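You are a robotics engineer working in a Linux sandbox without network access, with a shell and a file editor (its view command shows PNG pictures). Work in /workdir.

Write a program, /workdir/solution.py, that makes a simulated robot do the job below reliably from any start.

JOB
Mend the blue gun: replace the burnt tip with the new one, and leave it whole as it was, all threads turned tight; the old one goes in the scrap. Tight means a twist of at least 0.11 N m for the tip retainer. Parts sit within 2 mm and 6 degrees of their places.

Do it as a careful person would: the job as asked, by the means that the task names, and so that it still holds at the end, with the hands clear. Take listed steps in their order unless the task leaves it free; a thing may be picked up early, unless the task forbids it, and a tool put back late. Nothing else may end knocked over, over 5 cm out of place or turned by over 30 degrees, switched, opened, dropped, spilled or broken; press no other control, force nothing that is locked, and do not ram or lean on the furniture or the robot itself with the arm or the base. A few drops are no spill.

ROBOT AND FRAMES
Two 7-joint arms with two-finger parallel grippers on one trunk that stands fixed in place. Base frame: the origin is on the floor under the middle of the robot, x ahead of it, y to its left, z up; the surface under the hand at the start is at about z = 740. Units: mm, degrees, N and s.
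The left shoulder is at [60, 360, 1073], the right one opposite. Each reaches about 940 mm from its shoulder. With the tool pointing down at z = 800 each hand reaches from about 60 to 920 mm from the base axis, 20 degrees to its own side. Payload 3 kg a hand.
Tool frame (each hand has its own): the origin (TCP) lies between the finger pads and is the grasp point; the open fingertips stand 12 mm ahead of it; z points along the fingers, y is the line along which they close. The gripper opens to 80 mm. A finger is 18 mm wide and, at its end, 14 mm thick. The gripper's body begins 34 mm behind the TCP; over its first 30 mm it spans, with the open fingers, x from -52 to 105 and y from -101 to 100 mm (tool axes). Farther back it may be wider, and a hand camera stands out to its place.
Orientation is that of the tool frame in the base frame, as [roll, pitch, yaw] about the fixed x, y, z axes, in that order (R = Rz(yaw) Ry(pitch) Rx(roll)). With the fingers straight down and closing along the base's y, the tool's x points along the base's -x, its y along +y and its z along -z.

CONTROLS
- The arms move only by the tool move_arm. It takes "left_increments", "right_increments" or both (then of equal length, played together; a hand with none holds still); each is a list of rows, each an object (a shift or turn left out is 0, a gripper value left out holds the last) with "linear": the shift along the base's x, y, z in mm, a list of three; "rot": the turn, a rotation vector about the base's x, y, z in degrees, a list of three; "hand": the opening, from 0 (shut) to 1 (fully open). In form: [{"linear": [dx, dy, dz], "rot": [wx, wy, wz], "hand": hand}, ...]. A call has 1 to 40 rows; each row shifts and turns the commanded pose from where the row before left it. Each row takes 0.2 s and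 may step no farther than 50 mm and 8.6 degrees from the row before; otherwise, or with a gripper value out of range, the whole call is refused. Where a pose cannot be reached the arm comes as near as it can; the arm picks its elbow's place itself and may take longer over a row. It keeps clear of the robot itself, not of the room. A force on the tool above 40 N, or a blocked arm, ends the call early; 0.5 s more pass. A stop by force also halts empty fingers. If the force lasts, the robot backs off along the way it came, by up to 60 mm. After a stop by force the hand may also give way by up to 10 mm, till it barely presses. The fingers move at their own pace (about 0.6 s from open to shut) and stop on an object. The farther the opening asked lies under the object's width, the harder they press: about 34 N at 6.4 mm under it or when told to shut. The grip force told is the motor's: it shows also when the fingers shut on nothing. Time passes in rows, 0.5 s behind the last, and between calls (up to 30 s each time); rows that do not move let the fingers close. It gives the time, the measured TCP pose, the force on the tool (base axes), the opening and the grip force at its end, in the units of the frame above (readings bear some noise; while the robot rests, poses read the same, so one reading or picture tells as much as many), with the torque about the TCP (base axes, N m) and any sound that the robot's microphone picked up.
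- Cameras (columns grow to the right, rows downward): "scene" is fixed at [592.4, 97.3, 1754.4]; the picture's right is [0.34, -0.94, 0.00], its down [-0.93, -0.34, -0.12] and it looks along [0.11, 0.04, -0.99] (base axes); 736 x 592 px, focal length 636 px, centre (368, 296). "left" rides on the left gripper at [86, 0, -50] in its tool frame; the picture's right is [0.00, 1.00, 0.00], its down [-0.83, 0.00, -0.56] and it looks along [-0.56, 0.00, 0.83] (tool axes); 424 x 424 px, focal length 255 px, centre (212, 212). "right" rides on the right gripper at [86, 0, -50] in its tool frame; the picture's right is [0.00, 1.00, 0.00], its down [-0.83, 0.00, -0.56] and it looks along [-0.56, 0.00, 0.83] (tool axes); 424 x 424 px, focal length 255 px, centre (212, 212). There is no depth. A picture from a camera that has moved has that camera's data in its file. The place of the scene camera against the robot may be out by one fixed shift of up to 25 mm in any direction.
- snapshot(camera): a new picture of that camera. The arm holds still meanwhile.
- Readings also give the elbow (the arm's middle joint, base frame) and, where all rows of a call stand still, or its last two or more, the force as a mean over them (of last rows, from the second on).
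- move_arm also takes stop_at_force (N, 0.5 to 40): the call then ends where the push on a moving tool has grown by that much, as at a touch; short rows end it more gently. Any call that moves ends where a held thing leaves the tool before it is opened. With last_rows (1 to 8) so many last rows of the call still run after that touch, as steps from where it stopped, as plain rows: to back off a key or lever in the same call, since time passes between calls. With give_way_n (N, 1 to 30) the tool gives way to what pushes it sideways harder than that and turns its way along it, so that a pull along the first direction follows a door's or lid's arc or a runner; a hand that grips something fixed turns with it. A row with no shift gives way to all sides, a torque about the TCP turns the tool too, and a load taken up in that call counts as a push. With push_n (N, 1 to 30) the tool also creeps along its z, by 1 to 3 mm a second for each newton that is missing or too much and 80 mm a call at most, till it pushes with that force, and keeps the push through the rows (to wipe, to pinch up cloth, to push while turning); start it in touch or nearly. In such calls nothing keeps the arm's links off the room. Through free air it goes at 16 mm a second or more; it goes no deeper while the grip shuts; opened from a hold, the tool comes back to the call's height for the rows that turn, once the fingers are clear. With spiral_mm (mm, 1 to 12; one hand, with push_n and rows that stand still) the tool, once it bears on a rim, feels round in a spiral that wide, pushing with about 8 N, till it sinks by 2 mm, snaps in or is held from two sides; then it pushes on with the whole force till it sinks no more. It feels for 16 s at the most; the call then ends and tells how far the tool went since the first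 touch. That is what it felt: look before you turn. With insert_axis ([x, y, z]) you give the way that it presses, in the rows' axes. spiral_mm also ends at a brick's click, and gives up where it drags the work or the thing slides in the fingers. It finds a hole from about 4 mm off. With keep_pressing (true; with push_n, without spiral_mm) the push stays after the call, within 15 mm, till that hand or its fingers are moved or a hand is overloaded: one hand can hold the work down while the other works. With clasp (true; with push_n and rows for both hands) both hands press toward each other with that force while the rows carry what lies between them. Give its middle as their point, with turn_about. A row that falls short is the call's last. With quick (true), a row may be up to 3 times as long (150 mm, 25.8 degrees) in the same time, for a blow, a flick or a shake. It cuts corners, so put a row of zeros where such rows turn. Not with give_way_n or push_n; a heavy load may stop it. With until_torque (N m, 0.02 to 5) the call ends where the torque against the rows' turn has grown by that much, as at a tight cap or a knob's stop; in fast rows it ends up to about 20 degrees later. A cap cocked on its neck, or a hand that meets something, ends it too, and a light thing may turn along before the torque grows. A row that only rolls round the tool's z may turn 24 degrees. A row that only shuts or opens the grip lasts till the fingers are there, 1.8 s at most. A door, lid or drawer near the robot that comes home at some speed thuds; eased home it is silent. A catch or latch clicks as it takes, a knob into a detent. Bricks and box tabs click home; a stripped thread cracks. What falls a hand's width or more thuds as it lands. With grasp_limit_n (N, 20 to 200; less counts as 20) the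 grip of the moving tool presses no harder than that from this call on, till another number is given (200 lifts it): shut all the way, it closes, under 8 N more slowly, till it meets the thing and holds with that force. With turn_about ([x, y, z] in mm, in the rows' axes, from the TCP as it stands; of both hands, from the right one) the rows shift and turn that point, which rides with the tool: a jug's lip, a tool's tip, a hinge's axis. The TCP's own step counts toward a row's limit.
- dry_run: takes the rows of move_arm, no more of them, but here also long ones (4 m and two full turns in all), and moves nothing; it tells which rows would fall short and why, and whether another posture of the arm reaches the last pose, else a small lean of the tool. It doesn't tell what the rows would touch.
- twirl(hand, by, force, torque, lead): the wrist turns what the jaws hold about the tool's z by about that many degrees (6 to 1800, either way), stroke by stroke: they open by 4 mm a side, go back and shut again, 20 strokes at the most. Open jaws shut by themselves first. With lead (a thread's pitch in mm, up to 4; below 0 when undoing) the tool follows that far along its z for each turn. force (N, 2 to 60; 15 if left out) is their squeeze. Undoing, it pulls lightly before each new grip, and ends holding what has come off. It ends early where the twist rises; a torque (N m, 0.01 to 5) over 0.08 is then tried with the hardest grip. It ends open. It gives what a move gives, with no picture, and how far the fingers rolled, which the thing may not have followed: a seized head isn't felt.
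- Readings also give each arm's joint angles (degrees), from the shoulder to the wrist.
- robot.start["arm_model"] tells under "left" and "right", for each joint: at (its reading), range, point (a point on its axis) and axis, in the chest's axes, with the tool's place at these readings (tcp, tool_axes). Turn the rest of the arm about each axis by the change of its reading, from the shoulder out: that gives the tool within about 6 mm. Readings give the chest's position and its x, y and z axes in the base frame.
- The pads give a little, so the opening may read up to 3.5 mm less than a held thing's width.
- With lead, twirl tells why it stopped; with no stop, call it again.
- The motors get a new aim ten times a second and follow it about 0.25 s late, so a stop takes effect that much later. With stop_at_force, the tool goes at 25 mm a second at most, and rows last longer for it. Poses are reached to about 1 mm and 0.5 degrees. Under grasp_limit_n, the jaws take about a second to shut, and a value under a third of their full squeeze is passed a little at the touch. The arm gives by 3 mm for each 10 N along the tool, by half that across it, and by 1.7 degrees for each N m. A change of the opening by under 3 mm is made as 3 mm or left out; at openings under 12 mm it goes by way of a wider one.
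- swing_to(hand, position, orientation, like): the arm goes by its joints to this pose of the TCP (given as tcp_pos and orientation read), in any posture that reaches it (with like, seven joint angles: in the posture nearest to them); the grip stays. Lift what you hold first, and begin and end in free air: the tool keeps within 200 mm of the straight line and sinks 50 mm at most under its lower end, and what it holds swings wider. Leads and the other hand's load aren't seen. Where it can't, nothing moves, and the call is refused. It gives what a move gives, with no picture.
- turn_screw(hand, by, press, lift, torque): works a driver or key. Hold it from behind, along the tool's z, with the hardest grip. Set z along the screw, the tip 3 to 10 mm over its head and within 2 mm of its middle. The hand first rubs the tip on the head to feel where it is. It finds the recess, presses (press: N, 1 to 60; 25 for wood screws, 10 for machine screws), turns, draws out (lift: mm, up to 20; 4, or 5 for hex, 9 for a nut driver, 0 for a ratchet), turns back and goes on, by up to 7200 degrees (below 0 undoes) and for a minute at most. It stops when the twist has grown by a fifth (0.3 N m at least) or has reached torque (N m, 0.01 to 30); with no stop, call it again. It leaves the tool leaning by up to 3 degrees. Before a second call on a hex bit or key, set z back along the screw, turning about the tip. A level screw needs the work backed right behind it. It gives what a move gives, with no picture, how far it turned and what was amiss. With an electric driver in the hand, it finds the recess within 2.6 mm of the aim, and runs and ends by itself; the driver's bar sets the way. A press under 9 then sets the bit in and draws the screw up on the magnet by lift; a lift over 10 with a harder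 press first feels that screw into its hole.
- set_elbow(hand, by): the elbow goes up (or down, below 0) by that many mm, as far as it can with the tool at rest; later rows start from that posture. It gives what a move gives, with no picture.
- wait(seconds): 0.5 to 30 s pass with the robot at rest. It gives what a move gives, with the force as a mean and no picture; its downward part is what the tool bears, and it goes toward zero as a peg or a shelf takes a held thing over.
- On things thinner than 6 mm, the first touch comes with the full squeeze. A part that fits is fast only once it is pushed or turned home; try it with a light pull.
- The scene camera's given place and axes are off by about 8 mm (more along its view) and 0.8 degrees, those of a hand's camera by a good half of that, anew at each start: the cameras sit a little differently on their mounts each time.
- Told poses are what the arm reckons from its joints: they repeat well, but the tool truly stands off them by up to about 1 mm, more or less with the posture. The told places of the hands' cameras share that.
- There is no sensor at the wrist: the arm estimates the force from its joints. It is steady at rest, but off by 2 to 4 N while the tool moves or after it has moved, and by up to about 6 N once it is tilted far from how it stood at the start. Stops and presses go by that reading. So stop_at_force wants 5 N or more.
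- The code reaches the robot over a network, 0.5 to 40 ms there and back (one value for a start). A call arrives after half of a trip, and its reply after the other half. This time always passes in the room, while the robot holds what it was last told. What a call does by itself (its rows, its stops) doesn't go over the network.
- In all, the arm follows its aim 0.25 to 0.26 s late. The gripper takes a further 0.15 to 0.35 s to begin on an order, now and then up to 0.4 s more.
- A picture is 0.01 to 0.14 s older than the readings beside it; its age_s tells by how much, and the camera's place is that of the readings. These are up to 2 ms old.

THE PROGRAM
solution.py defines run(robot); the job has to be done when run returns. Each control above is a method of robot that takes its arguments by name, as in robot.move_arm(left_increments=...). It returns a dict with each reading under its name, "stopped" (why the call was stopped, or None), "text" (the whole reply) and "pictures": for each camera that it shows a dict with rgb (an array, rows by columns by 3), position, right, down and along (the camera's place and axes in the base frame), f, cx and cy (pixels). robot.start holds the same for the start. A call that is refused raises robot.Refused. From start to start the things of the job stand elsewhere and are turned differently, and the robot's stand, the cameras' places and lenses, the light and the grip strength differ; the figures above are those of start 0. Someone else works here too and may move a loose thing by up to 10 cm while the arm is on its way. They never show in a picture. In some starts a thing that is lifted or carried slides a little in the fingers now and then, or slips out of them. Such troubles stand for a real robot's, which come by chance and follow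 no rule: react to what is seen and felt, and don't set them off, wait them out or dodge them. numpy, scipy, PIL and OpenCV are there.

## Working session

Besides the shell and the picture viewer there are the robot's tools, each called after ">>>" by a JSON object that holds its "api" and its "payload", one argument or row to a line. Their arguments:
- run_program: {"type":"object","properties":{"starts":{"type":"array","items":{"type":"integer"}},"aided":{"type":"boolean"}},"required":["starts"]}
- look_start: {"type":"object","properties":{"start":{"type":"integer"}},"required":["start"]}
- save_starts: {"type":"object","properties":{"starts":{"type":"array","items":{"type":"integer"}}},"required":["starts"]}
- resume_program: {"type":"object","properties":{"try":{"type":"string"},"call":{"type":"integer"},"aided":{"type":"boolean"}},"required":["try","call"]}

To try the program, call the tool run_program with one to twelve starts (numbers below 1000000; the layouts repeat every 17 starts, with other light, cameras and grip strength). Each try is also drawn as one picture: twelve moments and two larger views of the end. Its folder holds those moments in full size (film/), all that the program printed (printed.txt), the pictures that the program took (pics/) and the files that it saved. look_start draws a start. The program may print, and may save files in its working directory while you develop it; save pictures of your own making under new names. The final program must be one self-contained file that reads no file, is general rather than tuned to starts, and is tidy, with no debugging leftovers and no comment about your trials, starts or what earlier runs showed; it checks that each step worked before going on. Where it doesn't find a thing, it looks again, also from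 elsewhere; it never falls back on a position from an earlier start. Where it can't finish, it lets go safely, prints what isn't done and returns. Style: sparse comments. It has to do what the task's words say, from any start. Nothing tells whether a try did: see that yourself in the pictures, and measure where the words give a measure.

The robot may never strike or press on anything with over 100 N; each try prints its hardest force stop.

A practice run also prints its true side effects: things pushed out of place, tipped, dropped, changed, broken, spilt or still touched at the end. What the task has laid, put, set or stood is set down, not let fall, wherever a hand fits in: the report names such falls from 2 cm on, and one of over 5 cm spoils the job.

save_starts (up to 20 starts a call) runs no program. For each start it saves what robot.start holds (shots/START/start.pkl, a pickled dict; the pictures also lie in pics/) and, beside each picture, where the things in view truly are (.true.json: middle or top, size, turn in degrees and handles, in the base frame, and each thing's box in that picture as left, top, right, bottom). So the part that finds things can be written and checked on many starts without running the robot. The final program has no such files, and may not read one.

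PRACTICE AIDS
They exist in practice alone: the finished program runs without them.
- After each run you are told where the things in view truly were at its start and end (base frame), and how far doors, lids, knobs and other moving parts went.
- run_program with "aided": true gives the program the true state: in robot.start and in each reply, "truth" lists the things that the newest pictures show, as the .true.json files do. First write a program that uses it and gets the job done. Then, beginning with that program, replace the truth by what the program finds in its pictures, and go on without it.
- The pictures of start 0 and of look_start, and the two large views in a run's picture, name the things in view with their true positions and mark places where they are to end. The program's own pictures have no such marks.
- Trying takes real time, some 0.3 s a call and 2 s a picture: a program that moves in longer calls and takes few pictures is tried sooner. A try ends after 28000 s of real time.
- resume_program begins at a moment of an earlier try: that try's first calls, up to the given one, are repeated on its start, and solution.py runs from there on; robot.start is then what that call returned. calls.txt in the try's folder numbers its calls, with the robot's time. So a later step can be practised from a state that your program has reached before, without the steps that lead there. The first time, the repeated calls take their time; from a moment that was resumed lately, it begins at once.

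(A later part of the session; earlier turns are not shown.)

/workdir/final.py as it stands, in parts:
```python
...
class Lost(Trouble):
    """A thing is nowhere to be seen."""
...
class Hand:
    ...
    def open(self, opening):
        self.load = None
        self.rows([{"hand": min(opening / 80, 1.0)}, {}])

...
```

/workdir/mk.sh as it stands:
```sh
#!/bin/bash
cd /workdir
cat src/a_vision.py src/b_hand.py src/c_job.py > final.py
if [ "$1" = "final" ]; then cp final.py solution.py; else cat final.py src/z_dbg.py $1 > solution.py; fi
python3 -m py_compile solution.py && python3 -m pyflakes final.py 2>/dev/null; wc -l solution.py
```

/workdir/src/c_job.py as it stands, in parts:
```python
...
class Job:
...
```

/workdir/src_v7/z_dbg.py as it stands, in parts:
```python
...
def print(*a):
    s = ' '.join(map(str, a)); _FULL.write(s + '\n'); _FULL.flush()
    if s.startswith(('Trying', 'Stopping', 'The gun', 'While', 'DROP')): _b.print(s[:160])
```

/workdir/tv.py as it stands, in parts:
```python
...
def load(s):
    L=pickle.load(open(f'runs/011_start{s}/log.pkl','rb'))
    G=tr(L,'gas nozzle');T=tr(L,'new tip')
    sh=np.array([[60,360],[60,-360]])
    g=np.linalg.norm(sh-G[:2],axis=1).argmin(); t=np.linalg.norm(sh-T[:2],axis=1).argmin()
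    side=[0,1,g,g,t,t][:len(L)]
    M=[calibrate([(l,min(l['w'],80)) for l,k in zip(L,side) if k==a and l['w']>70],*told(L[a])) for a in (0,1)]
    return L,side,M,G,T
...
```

>>> {"api": "run_program", "payload": {
  "starts": [300,301,302,303,304,305,306,307,308,309,310,311],
  "aided": false
}}

```text
start 300: the program ran to its end; ended at 464 s after 176 calls; force stops 0; side effects: none; picture: runs/022_start300/film.png
truly, at the start (base frame, mm): new tip middle [659.0, -90.0, 761.0], turned -149.0 degrees; tip retainer middle [730.0, -10.0, 856.0], turned -90.0 degrees; gas nozzle middle [730.0, -10.0, 856.0], turned -90.0 degrees; burnt tip middle [730.0, -10.0, 869.0], turned -90.0 degrees; scrap top [858.0, 17.0, 744.0], turned 96.0 degrees; turned boss middle [680.0, -300.0, 751.0], turned -90.0 degrees; copper clamp pad middle [680.0, -380.0, 745.0], turned -90.0 degrees; foot plate middle [777.0, -355.0, 763.0], turned -90.0 degrees; red star knob middle [670.0, -470.0, 753.0], turned -90.0 degrees
truly, at the end (base frame, mm): new tip middle [730.0, -10.0, 869.0], turned -150.0 degrees; tip retainer middle [730.0, -10.0, 856.0], turned -122.0 degrees; gas nozzle middle [730.0, -10.0, 856.0], turned -90.0 degrees; burnt tip middle [855.0, 30.0, 750.0], turned -95.0 degrees; scrap top [855.0, 17.0, 744.0], turned 96.0 degrees; red star knob middle [670.0, -470.0, 753.0], turned -90.0 degrees; bronze impeller middle [700.0, 470.0, 749.0], turned -90.0 degrees; copper clamp pad middle [680.0, -380.0, 745.0], turned -90.0 degrees; turned boss middle [680.0, -300.0, 751.0], turned -90.0 degrees
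The gun is mended.

start 301: the program ran to its end; ended at 455 s after 178 calls; force stops 0; side effects: none; picture: runs/022_start301/film.png
truly, at the start (base frame, mm): new tip middle [579.0, -163.0, 761.0], turned 41.0 degrees; gas nozzle middle [730.0, -110.0, 856.0], turned -90.0 degrees; scrap top [908.0, -210.0, 744.0], turned -83.0 degrees; turned boss middle [680.0, -400.0, 751.0], turned -90.0 degrees; copper clamp pad middle [680.0, -480.0, 745.0], turned -90.0 degrees; tip holder middle [763.0, -285.0, 747.0], turned -121.0 degrees; bronze impeller middle [700.0, 370.0, 749.0], turned -90.0 degrees; foot plate middle [777.0, -455.0, 763.0], turned -90.0 degrees
truly, at the end (base frame, mm): new tip middle [730.0, -110.0, 869.0], turned 42.0 degrees; gas nozzle middle [730.0, -110.0, 856.0], turned 15.0 degrees; burnt tip middle [895.0, -232.0, 750.0], turned 91.0 degrees; scrap top [907.0, -210.0, 744.0], turned -83.0 degrees; red star knob middle [670.0, -570.0, 753.0], turned -90.0 degrees; copper clamp pad middle [680.0, -480.0, 745.0], turned -90.0 degrees; turned boss middle [680.0, -400.0, 751.0], turned -90.0 degrees; bronze impeller middle [700.0, 370.0, 749.0], turned -90.0 degrees
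The gun is mended.

start 302: the program ran to its end; ended at 522 s after 212 calls; force stops 0; side effects: none; picture: runs/022_start302/film.png
truly, at the start (base frame, mm): new tip middle [796.0, -157.0, 761.0], turned -123.0 degrees; gas nozzle middle [730.0, 90.0, 856.0], turned -90.0 degrees; scrap top [837.0, -8.0, 744.0], turned -56.0 degrees; turned boss middle [680.0, -200.0, 751.0], turned -90.0 degrees; copper clamp pad middle [680.0, -280.0, 745.0], turned -90.0 degrees; tip holder middle [696.0, -66.0, 747.0], turned -106.0 degrees; foot plate middle [777.0, -255.0, 763.0], turned -90.0 degrees; red star knob middle [670.0, -370.0, 753.0], turned -90.0 degrees; bronze impeller middle [700.0, 570.0, 749.0], turned -90.0 degrees; plate rest middle [825.0, -255.0, 750.0], turned -90.0 degrees; top plate middle [873.0, -255.0, 763.0], turned -90.0 degrees
truly, at the end (base frame, mm): new tip middle [730.0, 89.0, 869.0], turned -66.0 degrees; gas nozzle middle [730.0, 90.0, 856.0], turned -90.0 degrees; burnt tip middle [823.0, -1.0, 750.0], turned 64.0 degrees; scrap top [837.0, -8.0, 744.0], turned -56.0 degrees; red star knob middle [670.0, -370.0, 753.0], turned -90.0 degrees
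The gun is mended.

start 303: the program ran to its end; ended at 502 s after 195 calls; force stops 0; side effects: none; picture: runs/022_start303/film.png
truly, at the start (base frame, mm): new tip middle [596.0, -179.0, 761.0], turned 55.0 degrees; gas nozzle middle [730.0, -60.0, 856.0], turned -90.0 degrees; scrap top [836.0, -189.0, 744.0], turned -63.0 degrees
truly, at the end (base frame, mm): new tip middle [730.0, -60.0, 869.0], turned -10.0 degrees; gas nozzle middle [730.0, -60.0, 856.0], turned -135.0 degrees; burnt tip middle [842.0, -186.0, 765.0], turned -77.0 degrees; scrap top [836.0, -189.0, 744.0], turned -63.0 degrees; red star knob middle [670.0, -520.0, 753.0], turned -90.0 degrees; copper clamp pad middle [680.0, -430.0, 745.0], turned -90.0 degrees; bronze impeller middle [700.0, 420.0, 749.0], turned -90.0 degrees; turned boss middle [680.0, -350.0, 751.0], turned -90.0 degrees
Trying again: the nozzle slipped out of the fingers.
Trying again: the new tip slipped out of the fingers.
The gun is mended.

start 304: the program ran to its end; ended at 471 s after 181 calls; force stops 1, the hardest at 40 N; side effects: none; picture: runs/022_start304/film.png
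truly, at the start (base frame, mm): new tip middle [810.0, -205.0, 761.0], turned 141.0 degrees; gas nozzle middle [730.0, 40.0, 856.0], turned -90.0 degrees; burnt tip middle [730.0, 40.0, 869.0], turned -90.0 degrees; scrap top [879.0, -24.0, 744.0], turned -85.0 degrees; turned boss middle [680.0, -250.0, 751.0], turned -90.0 degrees; tip holder middle [625.0, -107.0, 747.0], turned -62.0 degrees; copper clamp pad middle [680.0, -330.0, 745.0], turned -90.0 degrees; foot plate middle [777.0, -305.0, 763.0], turned -90.0 degrees; red star knob middle [670.0, -420.0, 753.0], turned -90.0 degrees; plate rest middle [825.0, -305.0, 750.0], turned -90.0 degrees; top plate middle [873.0, -305.0, 763.0], turned -90.0 degrees
truly, at the end (base frame, mm): new tip middle [730.0, 40.0, 869.0], turned 95.0 degrees; gas nozzle middle [730.0, 40.0, 856.0], turned -89.0 degrees; burnt tip middle [866.0, -35.0, 750.0], turned 127.0 degrees; scrap top [879.0, -24.0, 744.0], turned -85.0 degrees; red star knob middle [670.0, -420.0, 753.0], turned -90.0 degrees; bronze impeller middle [700.0, 520.0, 749.0], turned -90.0 degrees; copper clamp pad middle [680.0, -330.0, 745.0], turned -90.0 degrees
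The gun is mended.

start 305: the program ran to its end; ended at 445 s after 176 calls; force stops 0; side effects: none; picture: runs/022_start305/film.png
truly, at the start (base frame, mm): new tip middle [759.0, -66.0, 761.0], turned 67.0 degrees; gas nozzle middle [730.0, 90.0, 856.0], turned -90.0 degrees; burnt tip middle [730.0, 90.0, 869.0], turned -90.0 degrees; scrap top [830.0, -14.0, 744.0], turned 80.0 degrees; turned boss middle [680.0, -200.0, 751.0], turned -90.0 degrees; copper clamp pad middle [680.0, -280.0, 745.0], turned -90.0 degrees; red star knob middle [670.0, -370.0, 753.0], turned -90.0 degrees; foot plate middle [777.0, -255.0, 763.0], turned -90.0 degrees; tip holder middle [663.0, 15.0, 747.0], turned -109.0 degrees
truly, at the end (base frame, mm): new tip middle [730.0, 90.0, 869.0], turned -8.0 degrees; gas nozzle middle [730.0, 90.0, 856.0], turned -90.0 degrees; burnt tip middle [847.0, 21.0, 750.0], turned -123.0 degrees; scrap top [828.0, -13.0, 744.0], turned 80.0 degrees; red star knob middle [670.0, -370.0, 753.0], turned -90.0 degrees; bronze impeller middle [700.0, 570.0, 749.0], turned -90.0 degrees
The gun is mended.

start 306: the program ran to its end; ended at 502 s after 199 calls; force stops 0; side effects: none; picture: runs/022_start306/film.png
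truly, at the start (base frame, mm): new tip middle [644.0, 131.0, 761.0], turned -109.0 degrees; gas nozzle middle [730.0, 90.0, 856.0], turned -90.0 degrees; scrap top [871.0, -23.0, 744.0], turned -80.0 degrees; turned boss middle [680.0, -200.0, 751.0], turned -90.0 degrees; foot plate middle [777.0, -255.0, 763.0], turned -90.0 degrees; copper clamp pad middle [680.0, -280.0, 745.0], turned -90.0 degrees; red star knob middle [670.0, -370.0, 753.0], turned -90.0 degrees; plate rest middle [825.0, -255.0, 750.0], turned -90.0 degrees; top plate middle [873.0, -255.0, 763.0], turned -90.0 degrees; tip holder middle [710.0, -26.0, 747.0], turned -79.0 degrees
truly, at the end (base frame, mm): new tip middle [730.0, 90.0, 869.0], turned -109.0 degrees; gas nozzle middle [730.0, 90.0, 856.0], turned -90.0 degrees; burnt tip middle [862.0, -34.0, 750.0], turned -60.0 degrees; scrap top [871.0, -23.0, 744.0], turned -80.0 degrees; red star knob middle [670.0, -370.0, 753.0], turned -90.0 degrees
The gun is mended.

start 307: the program ran to its end; ended at 498 s after 197 calls; force stops 0; side effects: none; picture: runs/022_start307/film.png
truly, at the start (base frame, mm): new tip middle [652.0, -103.0, 761.0], turned 128.0 degrees; gas nozzle middle [730.0, 90.0, 856.0], turned -90.0 degrees; burnt tip middle [730.0, 90.0, 869.0], turned -90.0 degrees; scrap top [875.0, -53.0, 744.0], turned -110.0 degrees; turned boss middle [680.0, -200.0, 751.0], turned -90.0 degrees; copper clamp pad middle [680.0, -280.0, 745.0], turned -90.0 degrees; foot plate middle [777.0, -255.0, 763.0], turned -90.0 degrees; red star knob middle [670.0, -370.0, 753.0], turned -90.0 degrees; plate rest middle [825.0, -255.0, 750.0], turned -90.0 degrees; top plate middle [873.0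, -255.0, 763.0], turned -90.0 degrees; tip holder middle [725.0, -15.0, 747.0], turned -89.0 degrees
truly, at the end (base frame, mm): new tip middle [730.0, 90.0, 869.0], turned 127.0 degrees; gas nozzle middle [730.0, 90.0, 856.0], turned -90.0 degrees; burnt tip middle [859.0, -61.0, 750.0], turned 15.0 degrees; scrap top [875.0, -53.0, 744.0], turned -110.0 degrees; red star knob middle [670.0, -370.0, 753.0], turned -90.0 degrees; bronze impeller middle [700.0, 570.0, 749.0], turned -90.0 degrees
The gun is mended.

start 308: the program ran to its end; ended at 460 s after 180 calls; force stops 0; side effects: none; picture: runs/022_start308/film.png
truly, at the start (base frame, mm): new tip middle [643.0, -163.0, 761.0], turned -146.0 degrees; gas nozzle middle [780.0, -60.0, 856.0], turned -90.0 degrees; burnt tip middle [780.0, -60.0, 869.0], turned -90.0 degrees; scrap top [882.0, -155.0, 744.0], turned -107.0 degrees
truly, at the end (base frame, mm): new tip middle [780.0, -60.0, 869.0], turned -71.0 degrees; gas nozzle middle [780.0, -60.0, 856.0], turned -90.0 degrees; burnt tip middle [863.0, -161.0, 750.0], turned -76.0 degrees; scrap top [882.0, -156.0, 744.0], turned -107.0 degrees; red star knob middle [720.0, -520.0, 753.0], turned -90.0 degrees; copper clamp pad middle [730.0, -430.0, 745.0], turned -90.0 degrees
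The gun is mended.

start 309: the program ran to its end; ended at 476 s after 192 calls; force stops 0; side effects: none; picture: runs/022_start309/film.png
truly, at the start (base frame, mm): new tip middle [640.0, 70.0, 761.0], turned -18.0 degrees; gas nozzle middle [730.0, -10.0, 856.0], turned -90.0 degrees; scrap top [833.0, -112.0, 744.0], turned -102.0 degrees; turned boss middle [680.0, -300.0, 751.0], turned -90.0 degrees; tip holder middle [652.0, -111.0, 747.0], turned -94.0 degrees; copper clamp pad middle [680.0, -380.0, 745.0], turned -90.0 degrees
truly, at the end (base frame, mm): new tip middle [730.0, -10.0, 869.0], turned -18.0 degrees; gas nozzle middle [730.0, -10.0, 856.0], turned 15.0 degrees; burnt tip middle [818.0, -128.0, 750.0], turned 87.0 degrees; scrap top [832.0, -112.0, 744.0], turned -102.0 degrees; red star knob middle [670.0, -470.0, 753.0], turned -90.0 degrees; bronze impeller middle [700.0, 470.0, 749.0], turned -90.0 degrees; copper clamp pad middle [680.0, -380.0, 745.0], turned -90.0 degrees
Trying again: the retainer is not where it was.
Trying again: the retainer is not where it was.
The gun is mended.

start 310: the program ran to its end; ended at 1376 s after 1157 calls; force stops 1, the hardest at 46 N; side effects: none; picture: runs/022_start310/film.png
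truly, at the start (base frame, mm): new tip middle [715.0, 11.0, 761.0], turned -28.0 degrees; gas nozzle middle [730.0, 90.0, 856.0], turned -90.0 degrees; burnt tip middle [730.0, 90.0, 869.0], turned -90.0 degrees; scrap top [823.0, 11.0, 744.0], turned -99.0 degrees; turned boss middle [680.0, -200.0, 751.0], turned -90.0 degrees; copper clamp pad middle [680.0, -280.0, 745.0], turned -90.0 degrees; foot plate middle [777.0, -255.0, 763.0], turned -90.0 degrees; red star knob middle [670.0, -370.0, 753.0], turned -90.0 degrees; plate rest middle [825.0, -255.0, 750.0], turned -90.0 degrees; top plate middle [873.0, -255.0, 763.0], turned -90.0 degrees; tip holder middle [603.0, 42.0, 747.0], turned -114.0 degrees
truly, at the end (base frame, mm): new tip middle [697.0, 302.0, 746.0], turned -89.0 degrees; tip retainer middle [659.0, -47.0, 749.0], turned -90.0 degrees; gas nozzle middle [638.0, 138.0, 778.0], turned -90.0 degrees; burnt tip middle [846.0, 35.0, 750.0], turned -159.0 degrees; scrap top [823.0, 11.0, 744.0], turned -99.0 degrees; red star knob middle [670.0, -370.0, 753.0], turned -90.0 degrees; bronze impeller middle [700.0, 570.0, 749.0], turned -90.0 degrees
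Trying again: the left hand met something.
Trying again: the left hand met something.
Trying again: the left arm falls short.
Trying again: the left arm falls short.
Trying again: the left arm falls short.
Trying again: the left hand met something.
Trying again: the left hand met something.
Trying again: the left hand met something.
Trying again: the left hand met something.
Trying again: the left hand met something.
Trying again: the left hand met something.
Trying again: the left hand met something.
Trying again: the left hand met something.
Trying again: the left hand met something.
Trying again: the left arm falls short.
Trying again: the left hand met something.
Trying again: the left hand met something.
Trying again: the left arm falls short.
Trying again: the left hand met something.
Trying again: the left hand met something.
Trying again: the left hand met something.
Trying again: the left arm falls short.
Trying again: the left arm falls short.
Trying again: the left arm falls short.
Trying again: the left arm falls short.
Trying again: the left arm falls short.
Trying again: the left arm falls short.
Trying again: the left arm falls short.
Trying again: the left arm falls short.
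Trying again: the left arm falls short.
Stopping: the new tip could not be brought to its place. Not done: seat the new tip, screw the retainer tight, click the nozzle on.

start 311: the program ran to its end; ended at 473 s after 178 calls; force stops 0; side effects: none; picture: runs/022_start311/film.png
truly, at the start (base frame, mm): new tip middle [683.0, -113.0, 761.0], turned 113.0 degrees; gas nozzle middle [730.0, -210.0, 856.0], turned -90.0 degrees; burnt tip middle [730.0, -210.0, 869.0], turned -90.0 degrees; scrap top [841.0, -228.0, 744.0], turned -61.0 degrees; turned boss middle [680.0, -500.0, 751.0], turned -90.0 degrees; tip holder middle [709.0, -393.0, 747.0], turned -74.0 degrees
truly, at the end (base frame, mm): new tip middle [730.0, -210.0, 869.0], turned 113.0 degrees; gas nozzle middle [730.0, -210.0, 856.0], turned -90.0 degrees; burnt tip middle [842.0, -227.0, 765.0], turned 70.0 degrees; scrap top [841.0, -228.0, 744.0], turned -61.0 degrees; turned boss middle [680.0, -500.0, 751.0], turned -90.0 degrees; copper clamp pad middle [680.0, -580.0, 745.0], turned -90.0 degrees; red star knob middle [670.0, -670.0, 753.0], turned -90.0 degrees; tip holder middle [709.0, -393.0, 747.0], turned -74.0 degrees
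The gun is mended.
```

```bash
cd /workdir && md5sum solution.py solution_v7.py && ls runs/022_start310 && ls runs/022_start310/pics | wc -l && sed -n 60,150p runs/022_start310/calls.txt | cut -c1-220
```

```text
114c865b3e3c4d536cf79980f4d13e9c  solution.py
114c865b3e3c4d536cf79980f4d13e9c  solution_v7.py
calls.txt
film
film.png
pics
printed.txt
solution.py
170
60 198.0 s move_arm
61 198.0 s snapshot
62 200.9 s move_arm
63 201.6 s move_arm
64 201.6 s snapshot
65 204.7 s move_arm
66 205.4 s move_arm
67 205.4 s snapshot
68 205.9 s dry_run
69 207.6 s move_arm
70 212.8 s move_arm
71 212.8 s snapshot
72 215.0 s move_arm
73 216.8 s move_arm
74 218.1 s move_arm
75 220.0 s move_arm
76 221.9 s move_arm
77 223.7 s move_arm
78 223.7 s snapshot
79 225.8 s move_arm
80 226.9 s move_arm
81 229.6 s move_arm
82 230.3 s move_arm
83 232.1 s move_arm
84 233.0 s move_arm
85 233.9 s move_arm
86 235.6 s move_arm
87 235.6 s snapshot
88 237.7 s move_arm
89 238.9 s move_arm
90 239.6 s move_arm
91 240.3 s move_arm
92 241.1 s move_arm
93 242.5 s move_arm
94 243.2 s move_arm
95 243.9 s move_arm
96 244.7 s move_arm
97 245.4 s move_arm
98 247.2 s move_arm
99 248.0 s move_arm
100 248.7 s move_arm
101 249.4 s move_arm
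102 250.2 s move_arm
103 252.0 s move_arm
104 252.7 s move_arm
105 253.4 s move_arm
106 254.2 s move_arm
107 254.9 s move_arm
108 256.5 s move_arm
109 257.2 s move_arm
110 257.9 s move_arm
111 258.7 s move_arm
112 259.4 s move_arm
113 261.2 s move_arm
114 262.0 s move_arm
115 262.7 s move_arm
116 263.4 s move_arm
117 264.1 s move_arm
118 265.8 s move_arm
119 266.5 s move_arm
120 268.1 s move_arm
121 269.0 s move_arm
122 269.7 s move_arm
123 271.5 s move_arm
124 271.5 s snapshot
125 273.6 s move_arm
126 275.0 s move_arm
127 275.9 s move_arm
128 276.7 s move_arm
129 278.4 s move_arm
130 278.4 s snapshot
131 280.6 s move_arm
132 281.7 s move_arm
133 283.4 s move_arm
134 284.2 s move_arm
135 285.7 s move_arm
136 286.6 s move_arm
137 287.5 s move_arm
138 289.2 s move_arm
139 289.3 s snapshot
140 291.4 s move_arm
141 292.5 s move_arm
142 293.2 s move_arm
143 294.0 s move_arm
144 295.7 s move_arm
145 296.4 s move_arm
146 297.2 s move_arm
147 297.9 s move_arm
148 298.6 s move_arm
149 300.4 s move_arm
150 301.2 s move_arm
```

View /workdir/runs/022_start310/film.png

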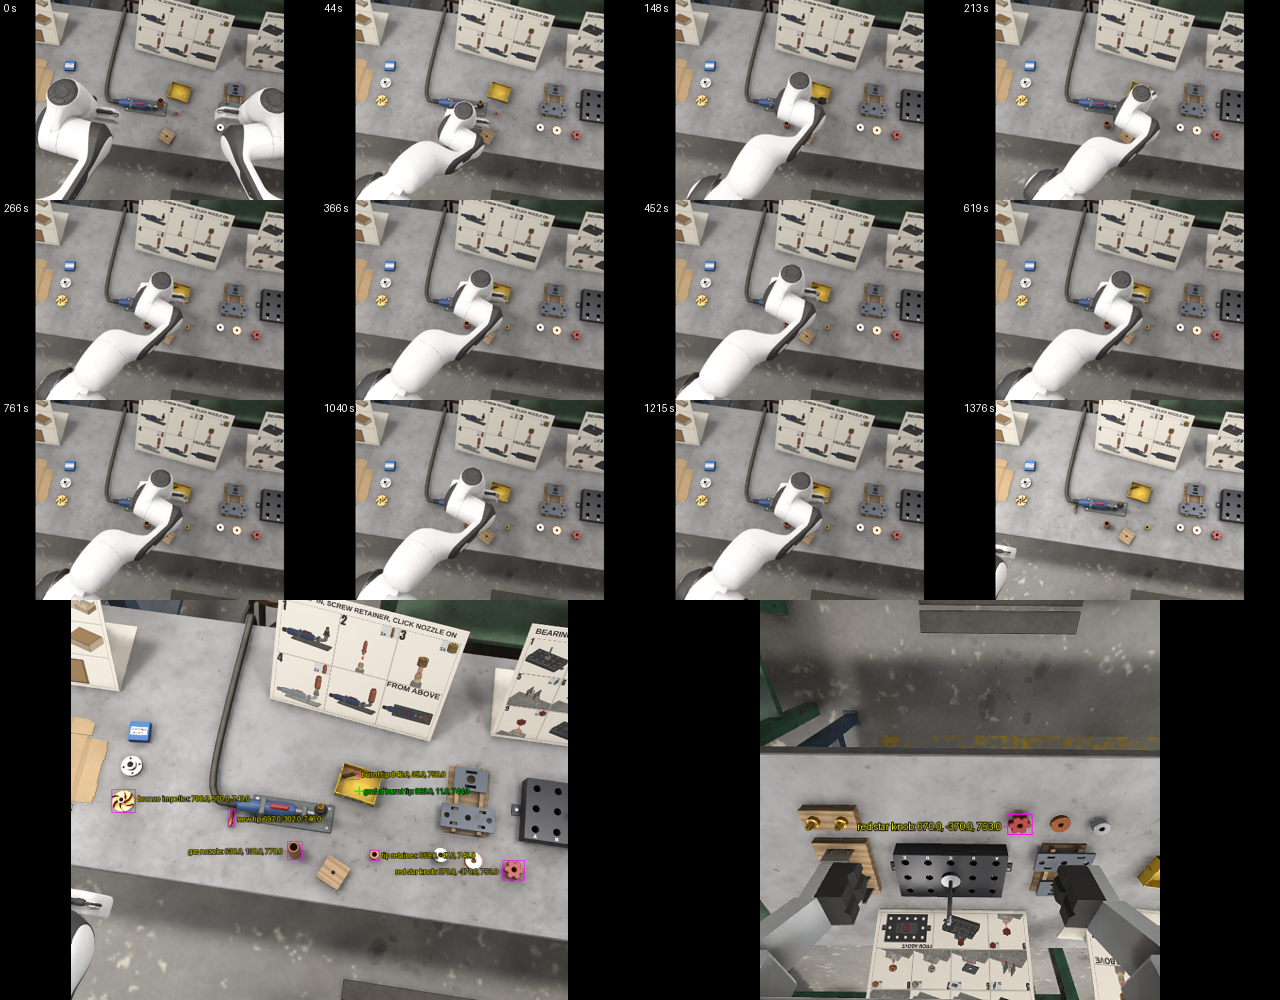

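```bash
cd /workdir && ls runs/022_start310/pics | head -60 | tr '\n' ' '; python3 - <<'EOF'
import glob,cv2,numpy as np,json
fs=sorted(glob.glob('runs/022_start310/pics/*.png'))
print(len(fs))
sel=fs[11:23]
ims=[cv2.putText(cv2.resize(cv2.imread(f),(424,424)),f.split('/')[-1],(5,20),0,0.6,(0,0,255),2) for f in sel]
cv2.imwrite('m.png',np.vstack([np.hstack(ims[i:i+4]) for i in (0,4,8)]))
for f in sel:
    j=json.load(open(f[:-4]+'.json')); print(f[-14:], {k:np.round(v,1).tolist() for k,v in j.items() if k in('position','along')})
EOF
```

```text
000_left.json 000_left.png 000_right.json 000_right.png 000_scene.json 000_scene.png 003_left.json 003_left.png 006_right.json 006_right.png 011_left.json 011_left.png 015_left.json 015_left.png 026_left.json 026_left.png 050_left.json 050_left.png 066_left.json 066_left.png 075_left.json 075_left.png 079_left.json 079_left.png 082_left.json 082_left.png 087_left.json 087_left.png 094_left.json 094_left.png 1013_left.json 1013_left.png 1019_left.json 1019_left.png 1028_left.json 1028_left.png 104_left.json 104_left.png 1063_left.json 1063_left.png 1069_left.json 1069_left.png 1078_left.json 1078_left.png 1113_left.json 1113_left.png 1129_left.json 1129_left.png 1138_left.json 1138_left.png 1147_left.json 1147_left.png 1156_left.json 1156_left.png 1165_left.json 1165_left.png 1174_left.json 1174_left.png 1183_left.json 1183_left.png 85
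s/079_left.png {'position': [702.7, 93.2, 981.0], 'along': [0.1, -0.6, -0.8]}
s/082_left.png {'position': [632.9, 9.3, 981.1], 'along': [0.6, 0.0, -0.8]}
s/087_left.png {'position': [655.7, -49.7, 858.4], 'along': [0.4, 0.4, -0.8]}
s/094_left.png {'position': [644.9, 118.5, 959.5], 'along': [0.6, 0.0, -0.8]}
/1013_left.png {'position': [645.5, 119.6, 947.1], 'along': [0.6, -0.0, -0.8]}
/1019_left.png {'position': [645.6, 120.2, 947.6], 'along': [0.6, -0.0, -0.8]}
/1028_left.png {'position': [645.9, 120.0, 948.5], 'along': [0.6, -0.0, -0.8]}
s/104_left.png {'position': [645.2, 118.7, 956.9], 'along': [0.6, 0.0, -0.8]}
/1063_left.png {'position': [645.0, 119.8, 947.0], 'along': [0.6, 0.0, -0.8]}
/1069_left.png {'position': [645.2, 119.3, 947.2], 'along': [0.6, 0.0, -0.8]}
/1078_left.png {'position': [645.2, 119.8, 946.6], 'along': [0.6, 0.0, -0.8]}
/1113_left.png {'position': [645.8, 119.4, 948.2], 'along': [0.6, 0.0, -0.8]}
```

View /workdir/m.png

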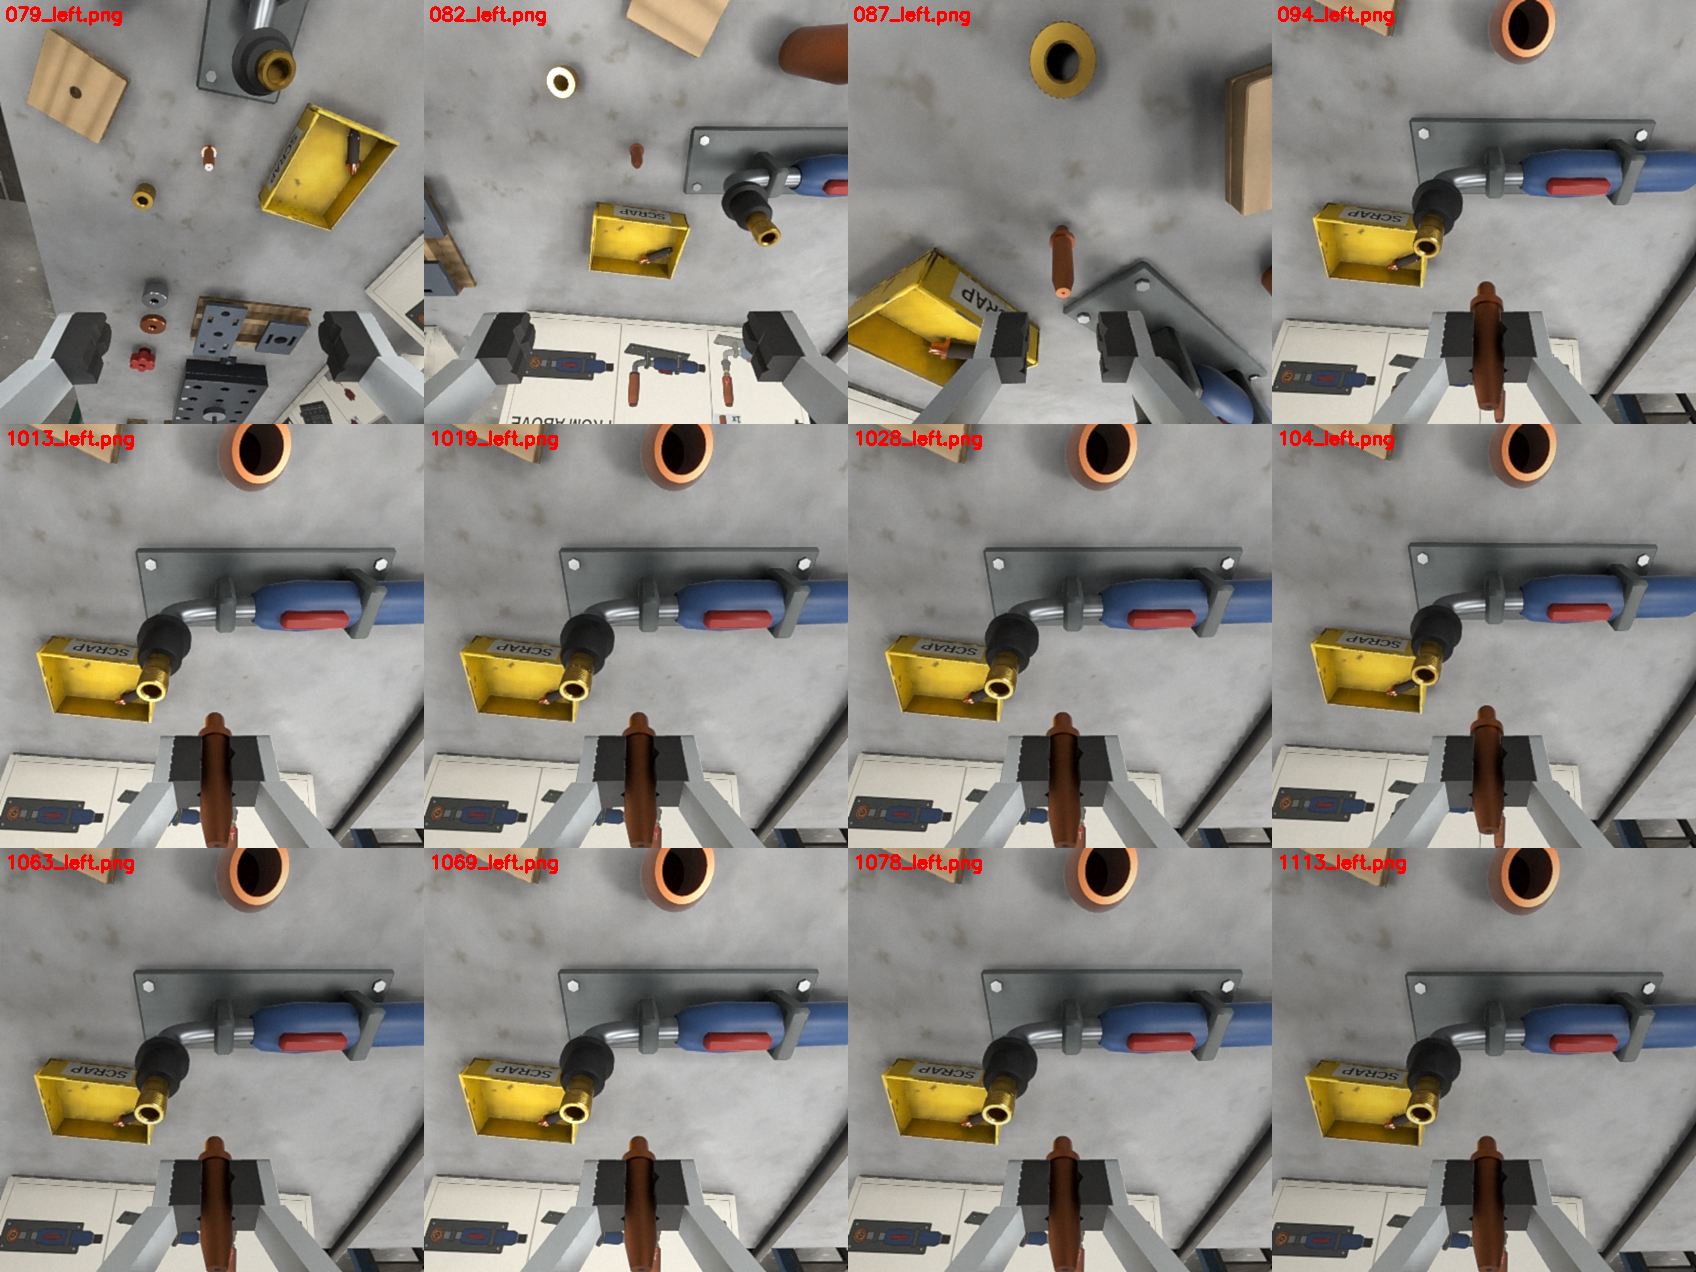

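```bash
cd /workdir && cat > short.py <<'EOF'
_n = [0]
_seat = Job.seat_tip
def _short(self, part):
    _n[0] += 1
    if _n[0] > 3: raise Lost("enough")
    return _seat(self, part)
Job.seat_tip = _short
EOF
./mk.sh short.py
```

```text
1583 solution.py
```

>>> {"api": "run_program", "payload": {
  "starts": [310],
  "aided": true
}}

```text
start 310: the program ran to its end; ended at 318 s after 154 calls; force stops 0; side effects: none; picture: runs/023_start310/film.png
truly, at the start (base frame, mm): new tip middle [715.0, 11.0, 761.0], turned -28.0 degrees; gas nozzle middle [730.0, 90.0, 856.0], turned -90.0 degrees; burnt tip middle [730.0, 90.0, 869.0], turned -90.0 degrees; scrap top [823.0, 11.0, 744.0], turned -99.0 degrees; turned boss middle [680.0, -200.0, 751.0], turned -90.0 degrees; copper clamp pad middle [680.0, -280.0, 745.0], turned -90.0 degrees; foot plate middle [777.0, -255.0, 763.0], turned -90.0 degrees; red star knob middle [670.0, -370.0, 753.0], turned -90.0 degrees; plate rest middle [825.0, -255.0, 750.0], turned -90.0 degrees; top plate middle [873.0, -255.0, 763.0], turned -90.0 degrees; tip holder middle [603.0, 42.0, 747.0], turned -114.0 degrees
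truly, at the end (base frame, mm): new tip middle [655.0, 306.0, 761.0], turned -78.0 degrees; tip retainer middle [658.0, -45.0, 749.0], turned -105.0 degrees; gas nozzle middle [638.0, 138.0, 778.0], turned -90.0 degrees; burnt tip middle [836.0, 34.0, 750.0], turned -141.0 degrees; scrap top [823.0, 11.0, 744.0], turned -99.0 degrees; red star knob middle [670.0, -370.0, 753.0], turned -90.0 degrees; bronze impeller middle [700.0, 570.0, 749.0], turned -90.0 degrees
Trying again: the left hand met something.
Trying again: the left arm falls short.
Trying again: the left arm falls short.
Stopping: enough. Not done: seat the new tip, screw the retainer tight, click the nozzle on.
```

```bash
cd /workdir && grep -n -E ">> (survey|measure)" runs/023_start310/full.txt; sed -n '/seen_in_tray True/,$p' runs/023_start310/full.txt | cut -c1-200 | head -95; sed -n 1,20p runs/023_start310/full.txt | cut -c1-200
```

```text
10:   >> survey [731.   90.9 818. ] 90 tray [823.1  11.7  81.2] tip [717.3   9.9 740. ] left
18:   >> measure_gun [730.01, 89.57, 818.0] -0.29
   >> seen_in_tray True
#61 201s L pick_up/locate n11  p[717.2   9.7 930.6] y-80 l[ 0.2 -0.1] f[-0.  1.  1.] w79.8 J[-12  63 -46]
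#62 202s L pick_up/locate n1  p[717.1   9.7 930.6] y-79 l[0.2 0. ] f[-0.  1.  1.] w79.8 J[-12  63 -46]
   PIC 10 pick_up/locate
#64 205s L pick_up/locate n11  p[716.5   8.8 931.1] y0 l[0.1 0.1] f[-1.  1.  1.] w79.8 J[-1 62 29]
#65 206s L pick_up/locate n1  p[716.7   9.3 930.7] y0 l[0.2 0.1] f[-1.  1.  1.] w79.8 J[-1 62 29]
   PIC 11 pick_up/locate
   >> locate axis [0.0, 0.0, 1.0] new tip at [715.6  10.4 761.5] err [ 0.6 -0.6  0.5] true tilt 0
   dry 45 True
#68 208s L pick_up/approach n6  p[715.7  10.2 920.4] y45 l[-0.   0.1] f[0. 1. 1.] w25.8 J[ 5 61 71]
#69 213s L pick_up/approach n23 stop_a=12 p[715.9  10.4 807.4] y45 l[0.  0.1] f[-0.  0.  2.] w25.8 J[ 6 52 70]
   PIC 12 pick_up/approach
   >> approach True
   >> grasp left new tip p[715.6  10.4 768. ] yaw 45 pitch 0 open 25 square True
#71 216s L close_on/lower_round n8 stop_a=9 p[715.9  10.7 767.1] y45 l[0.  0.1] f[-1.  0.  2.] w25.8 J[ 6 49 70]
#72 217s L pick_up/close_on n4  p[715.9  10.7 767.2] y45 l[-0.1  0.1] f[-1.  0.  2.] w9.9 J[ 6 49 70]
#73 219s L pick_up/close_on n4 stop_a=14 p[715.3  11.1 780.1] y45 l[-0.1  0.1] f[-1. -0. -1.] w9.9 J[ 6 50 70]
   >> gun_pose yaw 0 lean 0 J[ 0. 49. 22.]
#74 220s L seat_tip/set_on n7  p[716.   10.9 935.7] y45 l[0.  0.1] f[ 1.  0. -1.] w9.9 J[ 5 63 71]
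#75 222s L seat_tip/set_on n6  p[730.6 119.6 936.7] y1 l[-0.1 -0. ] f[-0. -1.  0.] w9.9 J[ 0 58 20]
#76 224s L seat_tip/set_on n6 stop_a=12 p[730.1 119.4 908.6] y0 l[-0.1 -0.1] f[0. 0. 2.] w9.9 J[ 0 55 20]
   PIC 13 set_on/check_hold | new tip (729, 120, 903) tilt 0 yaw -73
   >> check_hold base [ 0.1  0.  18.2] pitch 0 sure True new tip at [730.  119.4 911.9] err [ 1.  -0.6  8.9] true tilt 0
#78 226s L seat_tip/set_on n8 stop_a=12 p[730.2  89.4 890.4] y0 l[-0.1 -0.1] f[-1.  2.  0.] w9.9 J[ 0 55 22]
#79 228s L seat_tip/set_on n3 stop_a=12 p[730.5  89.5 879. ] y0 l[-0.1 -0.1] f[-1.  1.  1.] w9.9 J[ 0 54 22]
#80 229s L seat_tip/set_on n13 stop_a=6 p[730.6  89.7 875.4] y0 l[-0.1 -0.1] f[-1.  1.  2.] w9.9 J[-1 53 22] STOP
#81 230s L seat_tip/set_on n1  p[730.1  89.8 878.6] y0 l[-0.1 -0.2] f[ 2.  1. -1.] w9.9 J[-1 53 22]
#82 232s L seat_tip/set_on n5  p[730.   89.4 898.9] y0 l[-0.1 -0.1] f[-1.  1. -2.] w9.9 J[ 0 55 22]
#83 233s L seat_tip/set_on n2  p[729.7  89.6 927.1] y0 l[-0.1 -0. ] f[ 0.  0. -0.] w9.9 J[ 0 58 22]
#84 233s L seat_tip/set_on n1  p[729.9 119.9 927.7] y0 l[-0.1 -0.1] f[ 0.  1. -0.] w9.9 J[ 0 57 20]
#85 235s L seat_tip/set_on n6 stop_a=12 p[730.3 119.9 899.1] y0 l[-0.1 -0.1] f[-0.  1.  0.] w9.9 J[ 0 54 20]
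   PIC 14 set_on/check_hold | new tip (730, 120, 893) tilt 0 yaw -73
   >> check_hold base [ 0.1  0.  18.2] pitch 0 sure True new tip at [730.2 119.9 902.4] err [ 0.2 -0.1  9.4] true tilt 0
#87 237s L seat_tip/set_on n7 stop_a=12 p[730.   89.4 889.8] y0 l[-0.1 -0.1] f[0. 2. 1.] w9.9 J[-1 54 22]
#88 238s L seat_tip/set_on n3 stop_a=12 p[731.   89.6 878.5] y0 l[-0.1  0.1] f[-3.  2.  3.] w9.9 J[-1 54 22]
#89 239s L seat_tip/set_on n1 stop_a=12 p[731.1  89.6 878.4] y0 l[-0.1  0.1] f[-3.  1.  2.] w9.9 J[-1 54 22]
#90 240s L seat_tip/set_on n1 stop_a=12 p[731.1  89.6 878.4] y0 l[-0.1  0.1] f[-2.  1.  2.] w9.9 J[-1 54 22]
#91 242s L seat_tip/set_on n13 stop_a=6 p[731.   89.9 875.2] y0 l[-0.1  0.1] f[-4.  2.  4.] w9.9 J[-1 54 22] STOP
#92 242s L seat_tip/set_on n1  p[730.9  89.8 877. ] y0 l[-0.1  0.1] f[-3.  1.  0.] w9.9 J[-1 54 22]
#93 243s L seat_tip/set_on n1 stop_a=12 p[730.2  89.6 878.3] y0 l[-0.1 -0.2] f[ 2. -0.  0.] w9.9 J[-1 53 22]
#94 244s L seat_tip/set_on n1 stop_a=12 p[730.1  89.6 878.4] y0 l[-0.1 -0.3] f[3. 0. 0.] w9.9 J[-1 53 22]
#95 245s L seat_tip/set_on n1 stop_a=12 p[730.   89.6 878.4] y0 l[-0.2 -0.5] f[ 6. -0. -1.] w9.9 J[-1 53 22]
#96 246s L seat_tip/set_on n13 stop_a=6 p[730.2  89.7 875.3] y0 l[-0.1 -0.3] f[3. 0. 1.] w9.9 J[-1 53 22] STOP
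#97 247s L seat_tip/set_on n1  p[729.9  89.8 879.1] y0 l[-0.2 -0.6] f[ 9.  0. -1.] w9.9 J[-1 52 23]
#98 248s L seat_tip/set_on n1 stop_a=12 p[730.1  90.1 878.4] y0 l[-0.2 -0.2] f[ 1. -1.  1.] w9.9 J[-1 53 22]
#99 248s L seat_tip/set_on n1 stop_a=12 p[730.2  90.2 878.3] y0 l[-0.2 -0.2] f[ 2. -1.  1.] w9.9 J[-1 53 22]
#100 249s L seat_tip/set_on n1 stop_a=12 p[730.2  90.3 878.3] y0 l[-0.2 -0.2] f[ 2. -1.  1.] w9.9 J[-1 53 22]
#101 251s L seat_tip/set_on n13 stop_a=6 p[730.3  90.1 875. ] y0 l[-0.2 -0.1] f[ 1. -2.  2.] w9.9 J[-1 53 22] STOP
#102 252s L seat_tip/set_on n1  p[730.2  90.1 877.3] y0 l[-0.2 -0.1] f[ 2. -2.  0.] w9.9 J[-1 53 22]
#103 252s L seat_tip/set_on n1 stop_a=12 p[729.8  89.7 877.6] y0 l[-0.1 -0.3] f[ 5.  0. -1.] w9.9 J[-1 53 22]
#104 253s L seat_tip/set_on n1 stop_a=12 p[729.8  89.7 877.7] y0 l[-0.1 -0.3] f[ 5.  0. -0.] w9.9 J[-1 53 22]
#105 254s L seat_tip/set_on n1 stop_a=12 p[729.8  89.7 877.7] y0 l[-0.1 -0.3] f[ 5.  1. -0.] w9.9 J[-1 53 22]
#106 256s L seat_tip/set_on n12 stop_a=6 p[729.8  89.7 875.3] y0 l[ 0.  -0.5] f[2. 2. 2.] w9.9 J[-1 52 23] STOP
#107 256s L seat_tip/set_on n1  p[729.8  89.5 877.1] y0 l[ 0.1 -0.2] f[ 4.  3. -1.] w9.9 J[-1 53 23]
#108 257s L seat_tip/set_on n1 stop_a=12 p[729.8  89.5 877.9] y0 l[-0.1 -0.3] f[ 7. -1. -3.] w9.9 J[-1 53 23]
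#109 258s L seat_tip/set_on n1 stop_a=12 p[729.7  89.6 878. ] y0 l[-0.2 -0.4] f[ 8. -3. -3.] w9.9 J[-1 53 22]
#110 258s L seat_tip/set_on n1 stop_a=12 p[729.6  89.7 878.1] y0 l[-0.2 -0.4] f[ 8. -2. -2.] w9.9 J[-1 53 22]
#111 260s L seat_tip/set_on n13 stop_a=6 p[729.6  89.8 875.3] y0 l[-0.4 -0.7] f[ 4. -2.  0.] w9.9 J[-1 52 22] STOP
#112 261s L seat_tip/set_on n1  p[729.6  90.  877.5] y0 l[-0.2 -0.4] f[ 6. -4. -3.] w9.9 J[-1 53 22]
#113 262s L seat_tip/set_on n1 stop_a=12 p[729.9  89.5 877.9] y0 l[ 0.1 -0.1] f[ 0.  1. -1.] w9.9 J[-1 54 23]
#114 262s L seat_tip/set_on n1 stop_a=12 p[730.   89.4 877.9] y0 l[ 0.1 -0.1] f[ 0.  2. -2.] w9.9 J[-1 54 23]
#115 263s L seat_tip/set_on n1 stop_a=12 p[730.   89.3 878.4] y0 l[0.2 0. ] f[-1.  3. -2.] w9.9 J[-1 54 23]
#116 265s L seat_tip/set_on n13 stop_a=6 p[730.2  89.5 875.2] y0 l[0.2 0. ] f[-1.  3.  1.] w9.9 J[-1 53 23] STOP
#117 266s L seat_tip/set_on n1  p[730.   89.  877.1] y0 l[0.3 0. ] f[-2.  5. -2.] w9.9 J[-1 54 23]
#118 267s L seat_tip/set_on n5  p[731.2  87.5 899.4] y0 l[ 0.1 -0.1] f[-0.  1. -1.] w9.9 J[-1 56 23]
#119 268s L seat_tip/set_on n2  p[730.8  87.2 927.7] y0 l[ 0.1 -0.1] f[ 0.  1. -1.] w9.9 J[-1 59 23]
#120 270s L seat_tip/set_on n1  p[730.5 118.1 928.1] y0 l[ 0.1 -0.1] f[-0.  0.  0.] w9.9 J[ 0 57 20]
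#121 272s L seat_tip/set_on n6 stop_a=12 p[730.1 119.4 899.5] y0 l[ 0.  -0.1] f[-1. -0.  0.] w9.9 J[ 0 54 20]
   PIC 15 set_on/check_hold | new tip (730, 120, 894) tilt 1 yaw -74
   >> check_hold base [ 0.1  0.  18.2] pitch 0 sure True new tip at [730.  119.4 902.8] err [-0.  -0.6  8.8] true tilt 1
#123 274s L seat_tip/set_on n7 stop_a=12 p[730.2  89.8 890.2] y0 l[ 0.1 -0.1] f[0. 1. 0.] w9.9 J[-1 55 23]
#124 275s L seat_tip/set_on n3 stop_a=12 p[731.6  89.7 883.6] y0 l[0.1 0. ] f[-6.  3.  8.] w9.9 J[-1 54 23]
#125 276s L seat_tip/set_on n1 stop_a=12 p[733.5  89.5 883.8] y0 l[0.1 0. ] f[-11.   4.  17.] w9.9 J[-1 55 22]
#126 277s L seat_tip/set_on n1 stop_a=12 p[733.4  89.6 873.6] y0 l[ 0.1 -0.1] f[0. 1. 1.] w9.9 J[-1 54 23] STOP
Trying again: the left hand met something.
   >> gun_pose yaw 0 lean 0 J[ 0. 49. 22.]
#127 278s L seat_tip/set_on n3  p[734.8  89.8 927.1] y0 l[ 0.1 -0.1] f[-1.  1. -0.] w9.9 J[-1 59 22]
#128 280s L seat_tip/set_on n1  p[731.1 119.1 927.6] y0 l[ 0.1 -0.1] f[-0.  0.  0.] w9.9 J[ 0 57 20]
#129 282s L seat_tip/set_on n6 stop_a=12 p[731.4 119.5 899.7] y0 l[ 0.  -0.1] f[-1.  1.  1.] w9.9 J[-1 54 20]
   PIC 16 set_on/check_hold | new tip (729, 120, 896) tilt 4 yaw -76
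   >> check_hold base [ 0.1  0.  18.2] pitch 0 sure True new tip at [731.3 119.5 903. ] err [ 2.3 -0.5  7. ] true tilt 4
#131 284s L seat_tip/set_on n7 stop_a=12 p[730.5  89.  890.3] y0 l[ 0.1 -0.1] f[1. 2. 1.] w9.9 J[-1 55 23]
#132 286s L seat_tip/set_on n3 stop_a=12 p[731.1  89.  882.1] y0 l[ 0.  -0.2] f[-1.  1.  6.] w9.9 J[-1 54 23]
#133 286s L seat_tip/set_on n1 stop_a=12 p[731.1  89.1 882.1] y0 l[-0.1 -0.3] f[ 0.  0. 10.] w9.9 J[-1 54 23]
#134 287s L seat_tip/set_on n1 stop_a=12 p[731.   89.2 882.1] y0 l[-0.3 -0.6] f[ 2. -1. 15.] w9.9 J[-1 53 23]
#135 288s L seat_tip/set_on n1 stop_a=12 p[730.8  89.4 882.1] y0 l[-0.4 -0.8] f[ 4. -1. 17.] w9.9 J[-1 53 23]
Trying again: the left arm falls short.
   >> gun_pose yaw 0 lean 0 J[ 0. 49. 22.]
#136 289s L seat_tip/set_on n2  p[727.3  91.3 915.2] y0 l[0.1 0. ] f[-0.  0. -1.] w9.9 J[-1 57 23]
#137 290s L seat_tip/set_on n1  p[730.5 119.4 927.7] y0 l[ 0.1 -0.1] f[ 0.  0. -0.] w9.9 J[-1 57 20]
#138 291s L seat_tip/set_on n6 stop_a=12 p[730.6 119.4 899.3] y0 l[ 0.  -0.1] f[-0.  0.  0.] w9.9 J[-1 54 20]
   PIC 17 set_on/check_hold | new tip (728, 120, 896) tilt 4 yaw -77
   >> check_hold base [ 0.1  0.  18.2] pitch 0 sure True new tip at [730.5 119.4 902.6] err [ 2.5 -0.6  6.6] true tilt 4
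#140 293s L seat_tip/set_on n7 stop_a=12 p[730.3  89.6 890.5] y0 l[ 0.1 -0.1] f[0. 2. 0.] w9.9 J[-1 55 23]
#141 295s L seat_tip/set_on n3 stop_a=12 p[730.8  89.2 882.1] y0 l[ 0.  -0.2] f[-1.  1.  6.] w9.9 J[-1 54 23]
   PIC 0 survey
   PIC 1 survey
#1 2s L survey n4  p[ 600.8  220.4 1039.8] y0 l[-0. -0.] f[-1.  2.  0.] w80.2 J[-1 58 15]
#2 3s L survey n1  p[ 601.   220.6 1040. ] y-0 l[-0.  0.] f[-1.  2. -0.] w80.2 J[ 0 58 15]
   PIC 2 survey | new tip (715, 11, 761) tilt 0 yaw -28 | gas nozzle (730, 90, 856) tilt 0 yaw -90 | burnt tip (730, 90, 869) tilt 0 yaw -90 | scrap (823, 11, 744) tilt None yaw -99 | tip holder (603,
#4 4s R survey n3  p[ 600.7 -119.1 1039.1] y-0 l[-0.1  0. ] f[1. 1. 1.] w80.2 J[-2 59 25]
#5 5s R survey n1  p[ 600.8 -119.5 1039.5] y-0 l[-0.  0.] f[2. 1. 1.] w80.2 J[-2 59 25]
   PIC 3 survey
   >> find new tip at [717.3   9.9 761.5] err [ 2.3 -1.1  0.5] true tilt 0
   >> survey [731.   90.9 818. ] 90 tray [823.1  11.7  81.2] tip [717.3   9.9 740. ] left
#7 9s R gun_views/retire n10  p[ 440.5 -489.1 1083. ] y-0 l[-0.  0.] f[ 1. -0. -1.] w80.2 J[ -7  63 -13]
#8 12s L measure_gun/gun_views n11  p[730.5  90.9 935.1] y-80 l[0.2 0.2] f[-1. -0.  1.] w80.2 J[-12  60 -52]
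#9 12s L measure_gun/gun_views n1  p[730.3  91.2 934.8] y-80 l[0.2 0.1] f[-1. -0.  0.] w80.2 J[-12  60 -52]
   PIC 4 measure_gun/gun_views
#11 16s L measure_gun/gun_views n11  p[731.   91.  935.3] y-0 l[-0.1 -0.2] f[ 0.  0. -0.] w80.2 J[-2 59 23]
#12 17s L measure_gun/gun_views n1  p[730.9  90.9 934.9] y-0 l[-0.1 -0.2] f[ 0.  0. -0.] w80.2 J[-2 59 23]
   PIC 5 measure_gun/gun_views
   >> measure_gun [730.01, 89.57, 818.0] -0.29
#14 19s L take_off/grip_on_gun n1  p[729.6  89.6 920.5] y-0 l[-0.  0.] f[ 1.  1. -1.] w52.1 J[-2 58 23]
#15 20s L take_off/grip_on_gun n2 stop_a=12 p[729.6  89.4 912.4] y-0 l[-0.  0.] f[-0.  1.  0.] w52.1 J[-2 57 23]
```

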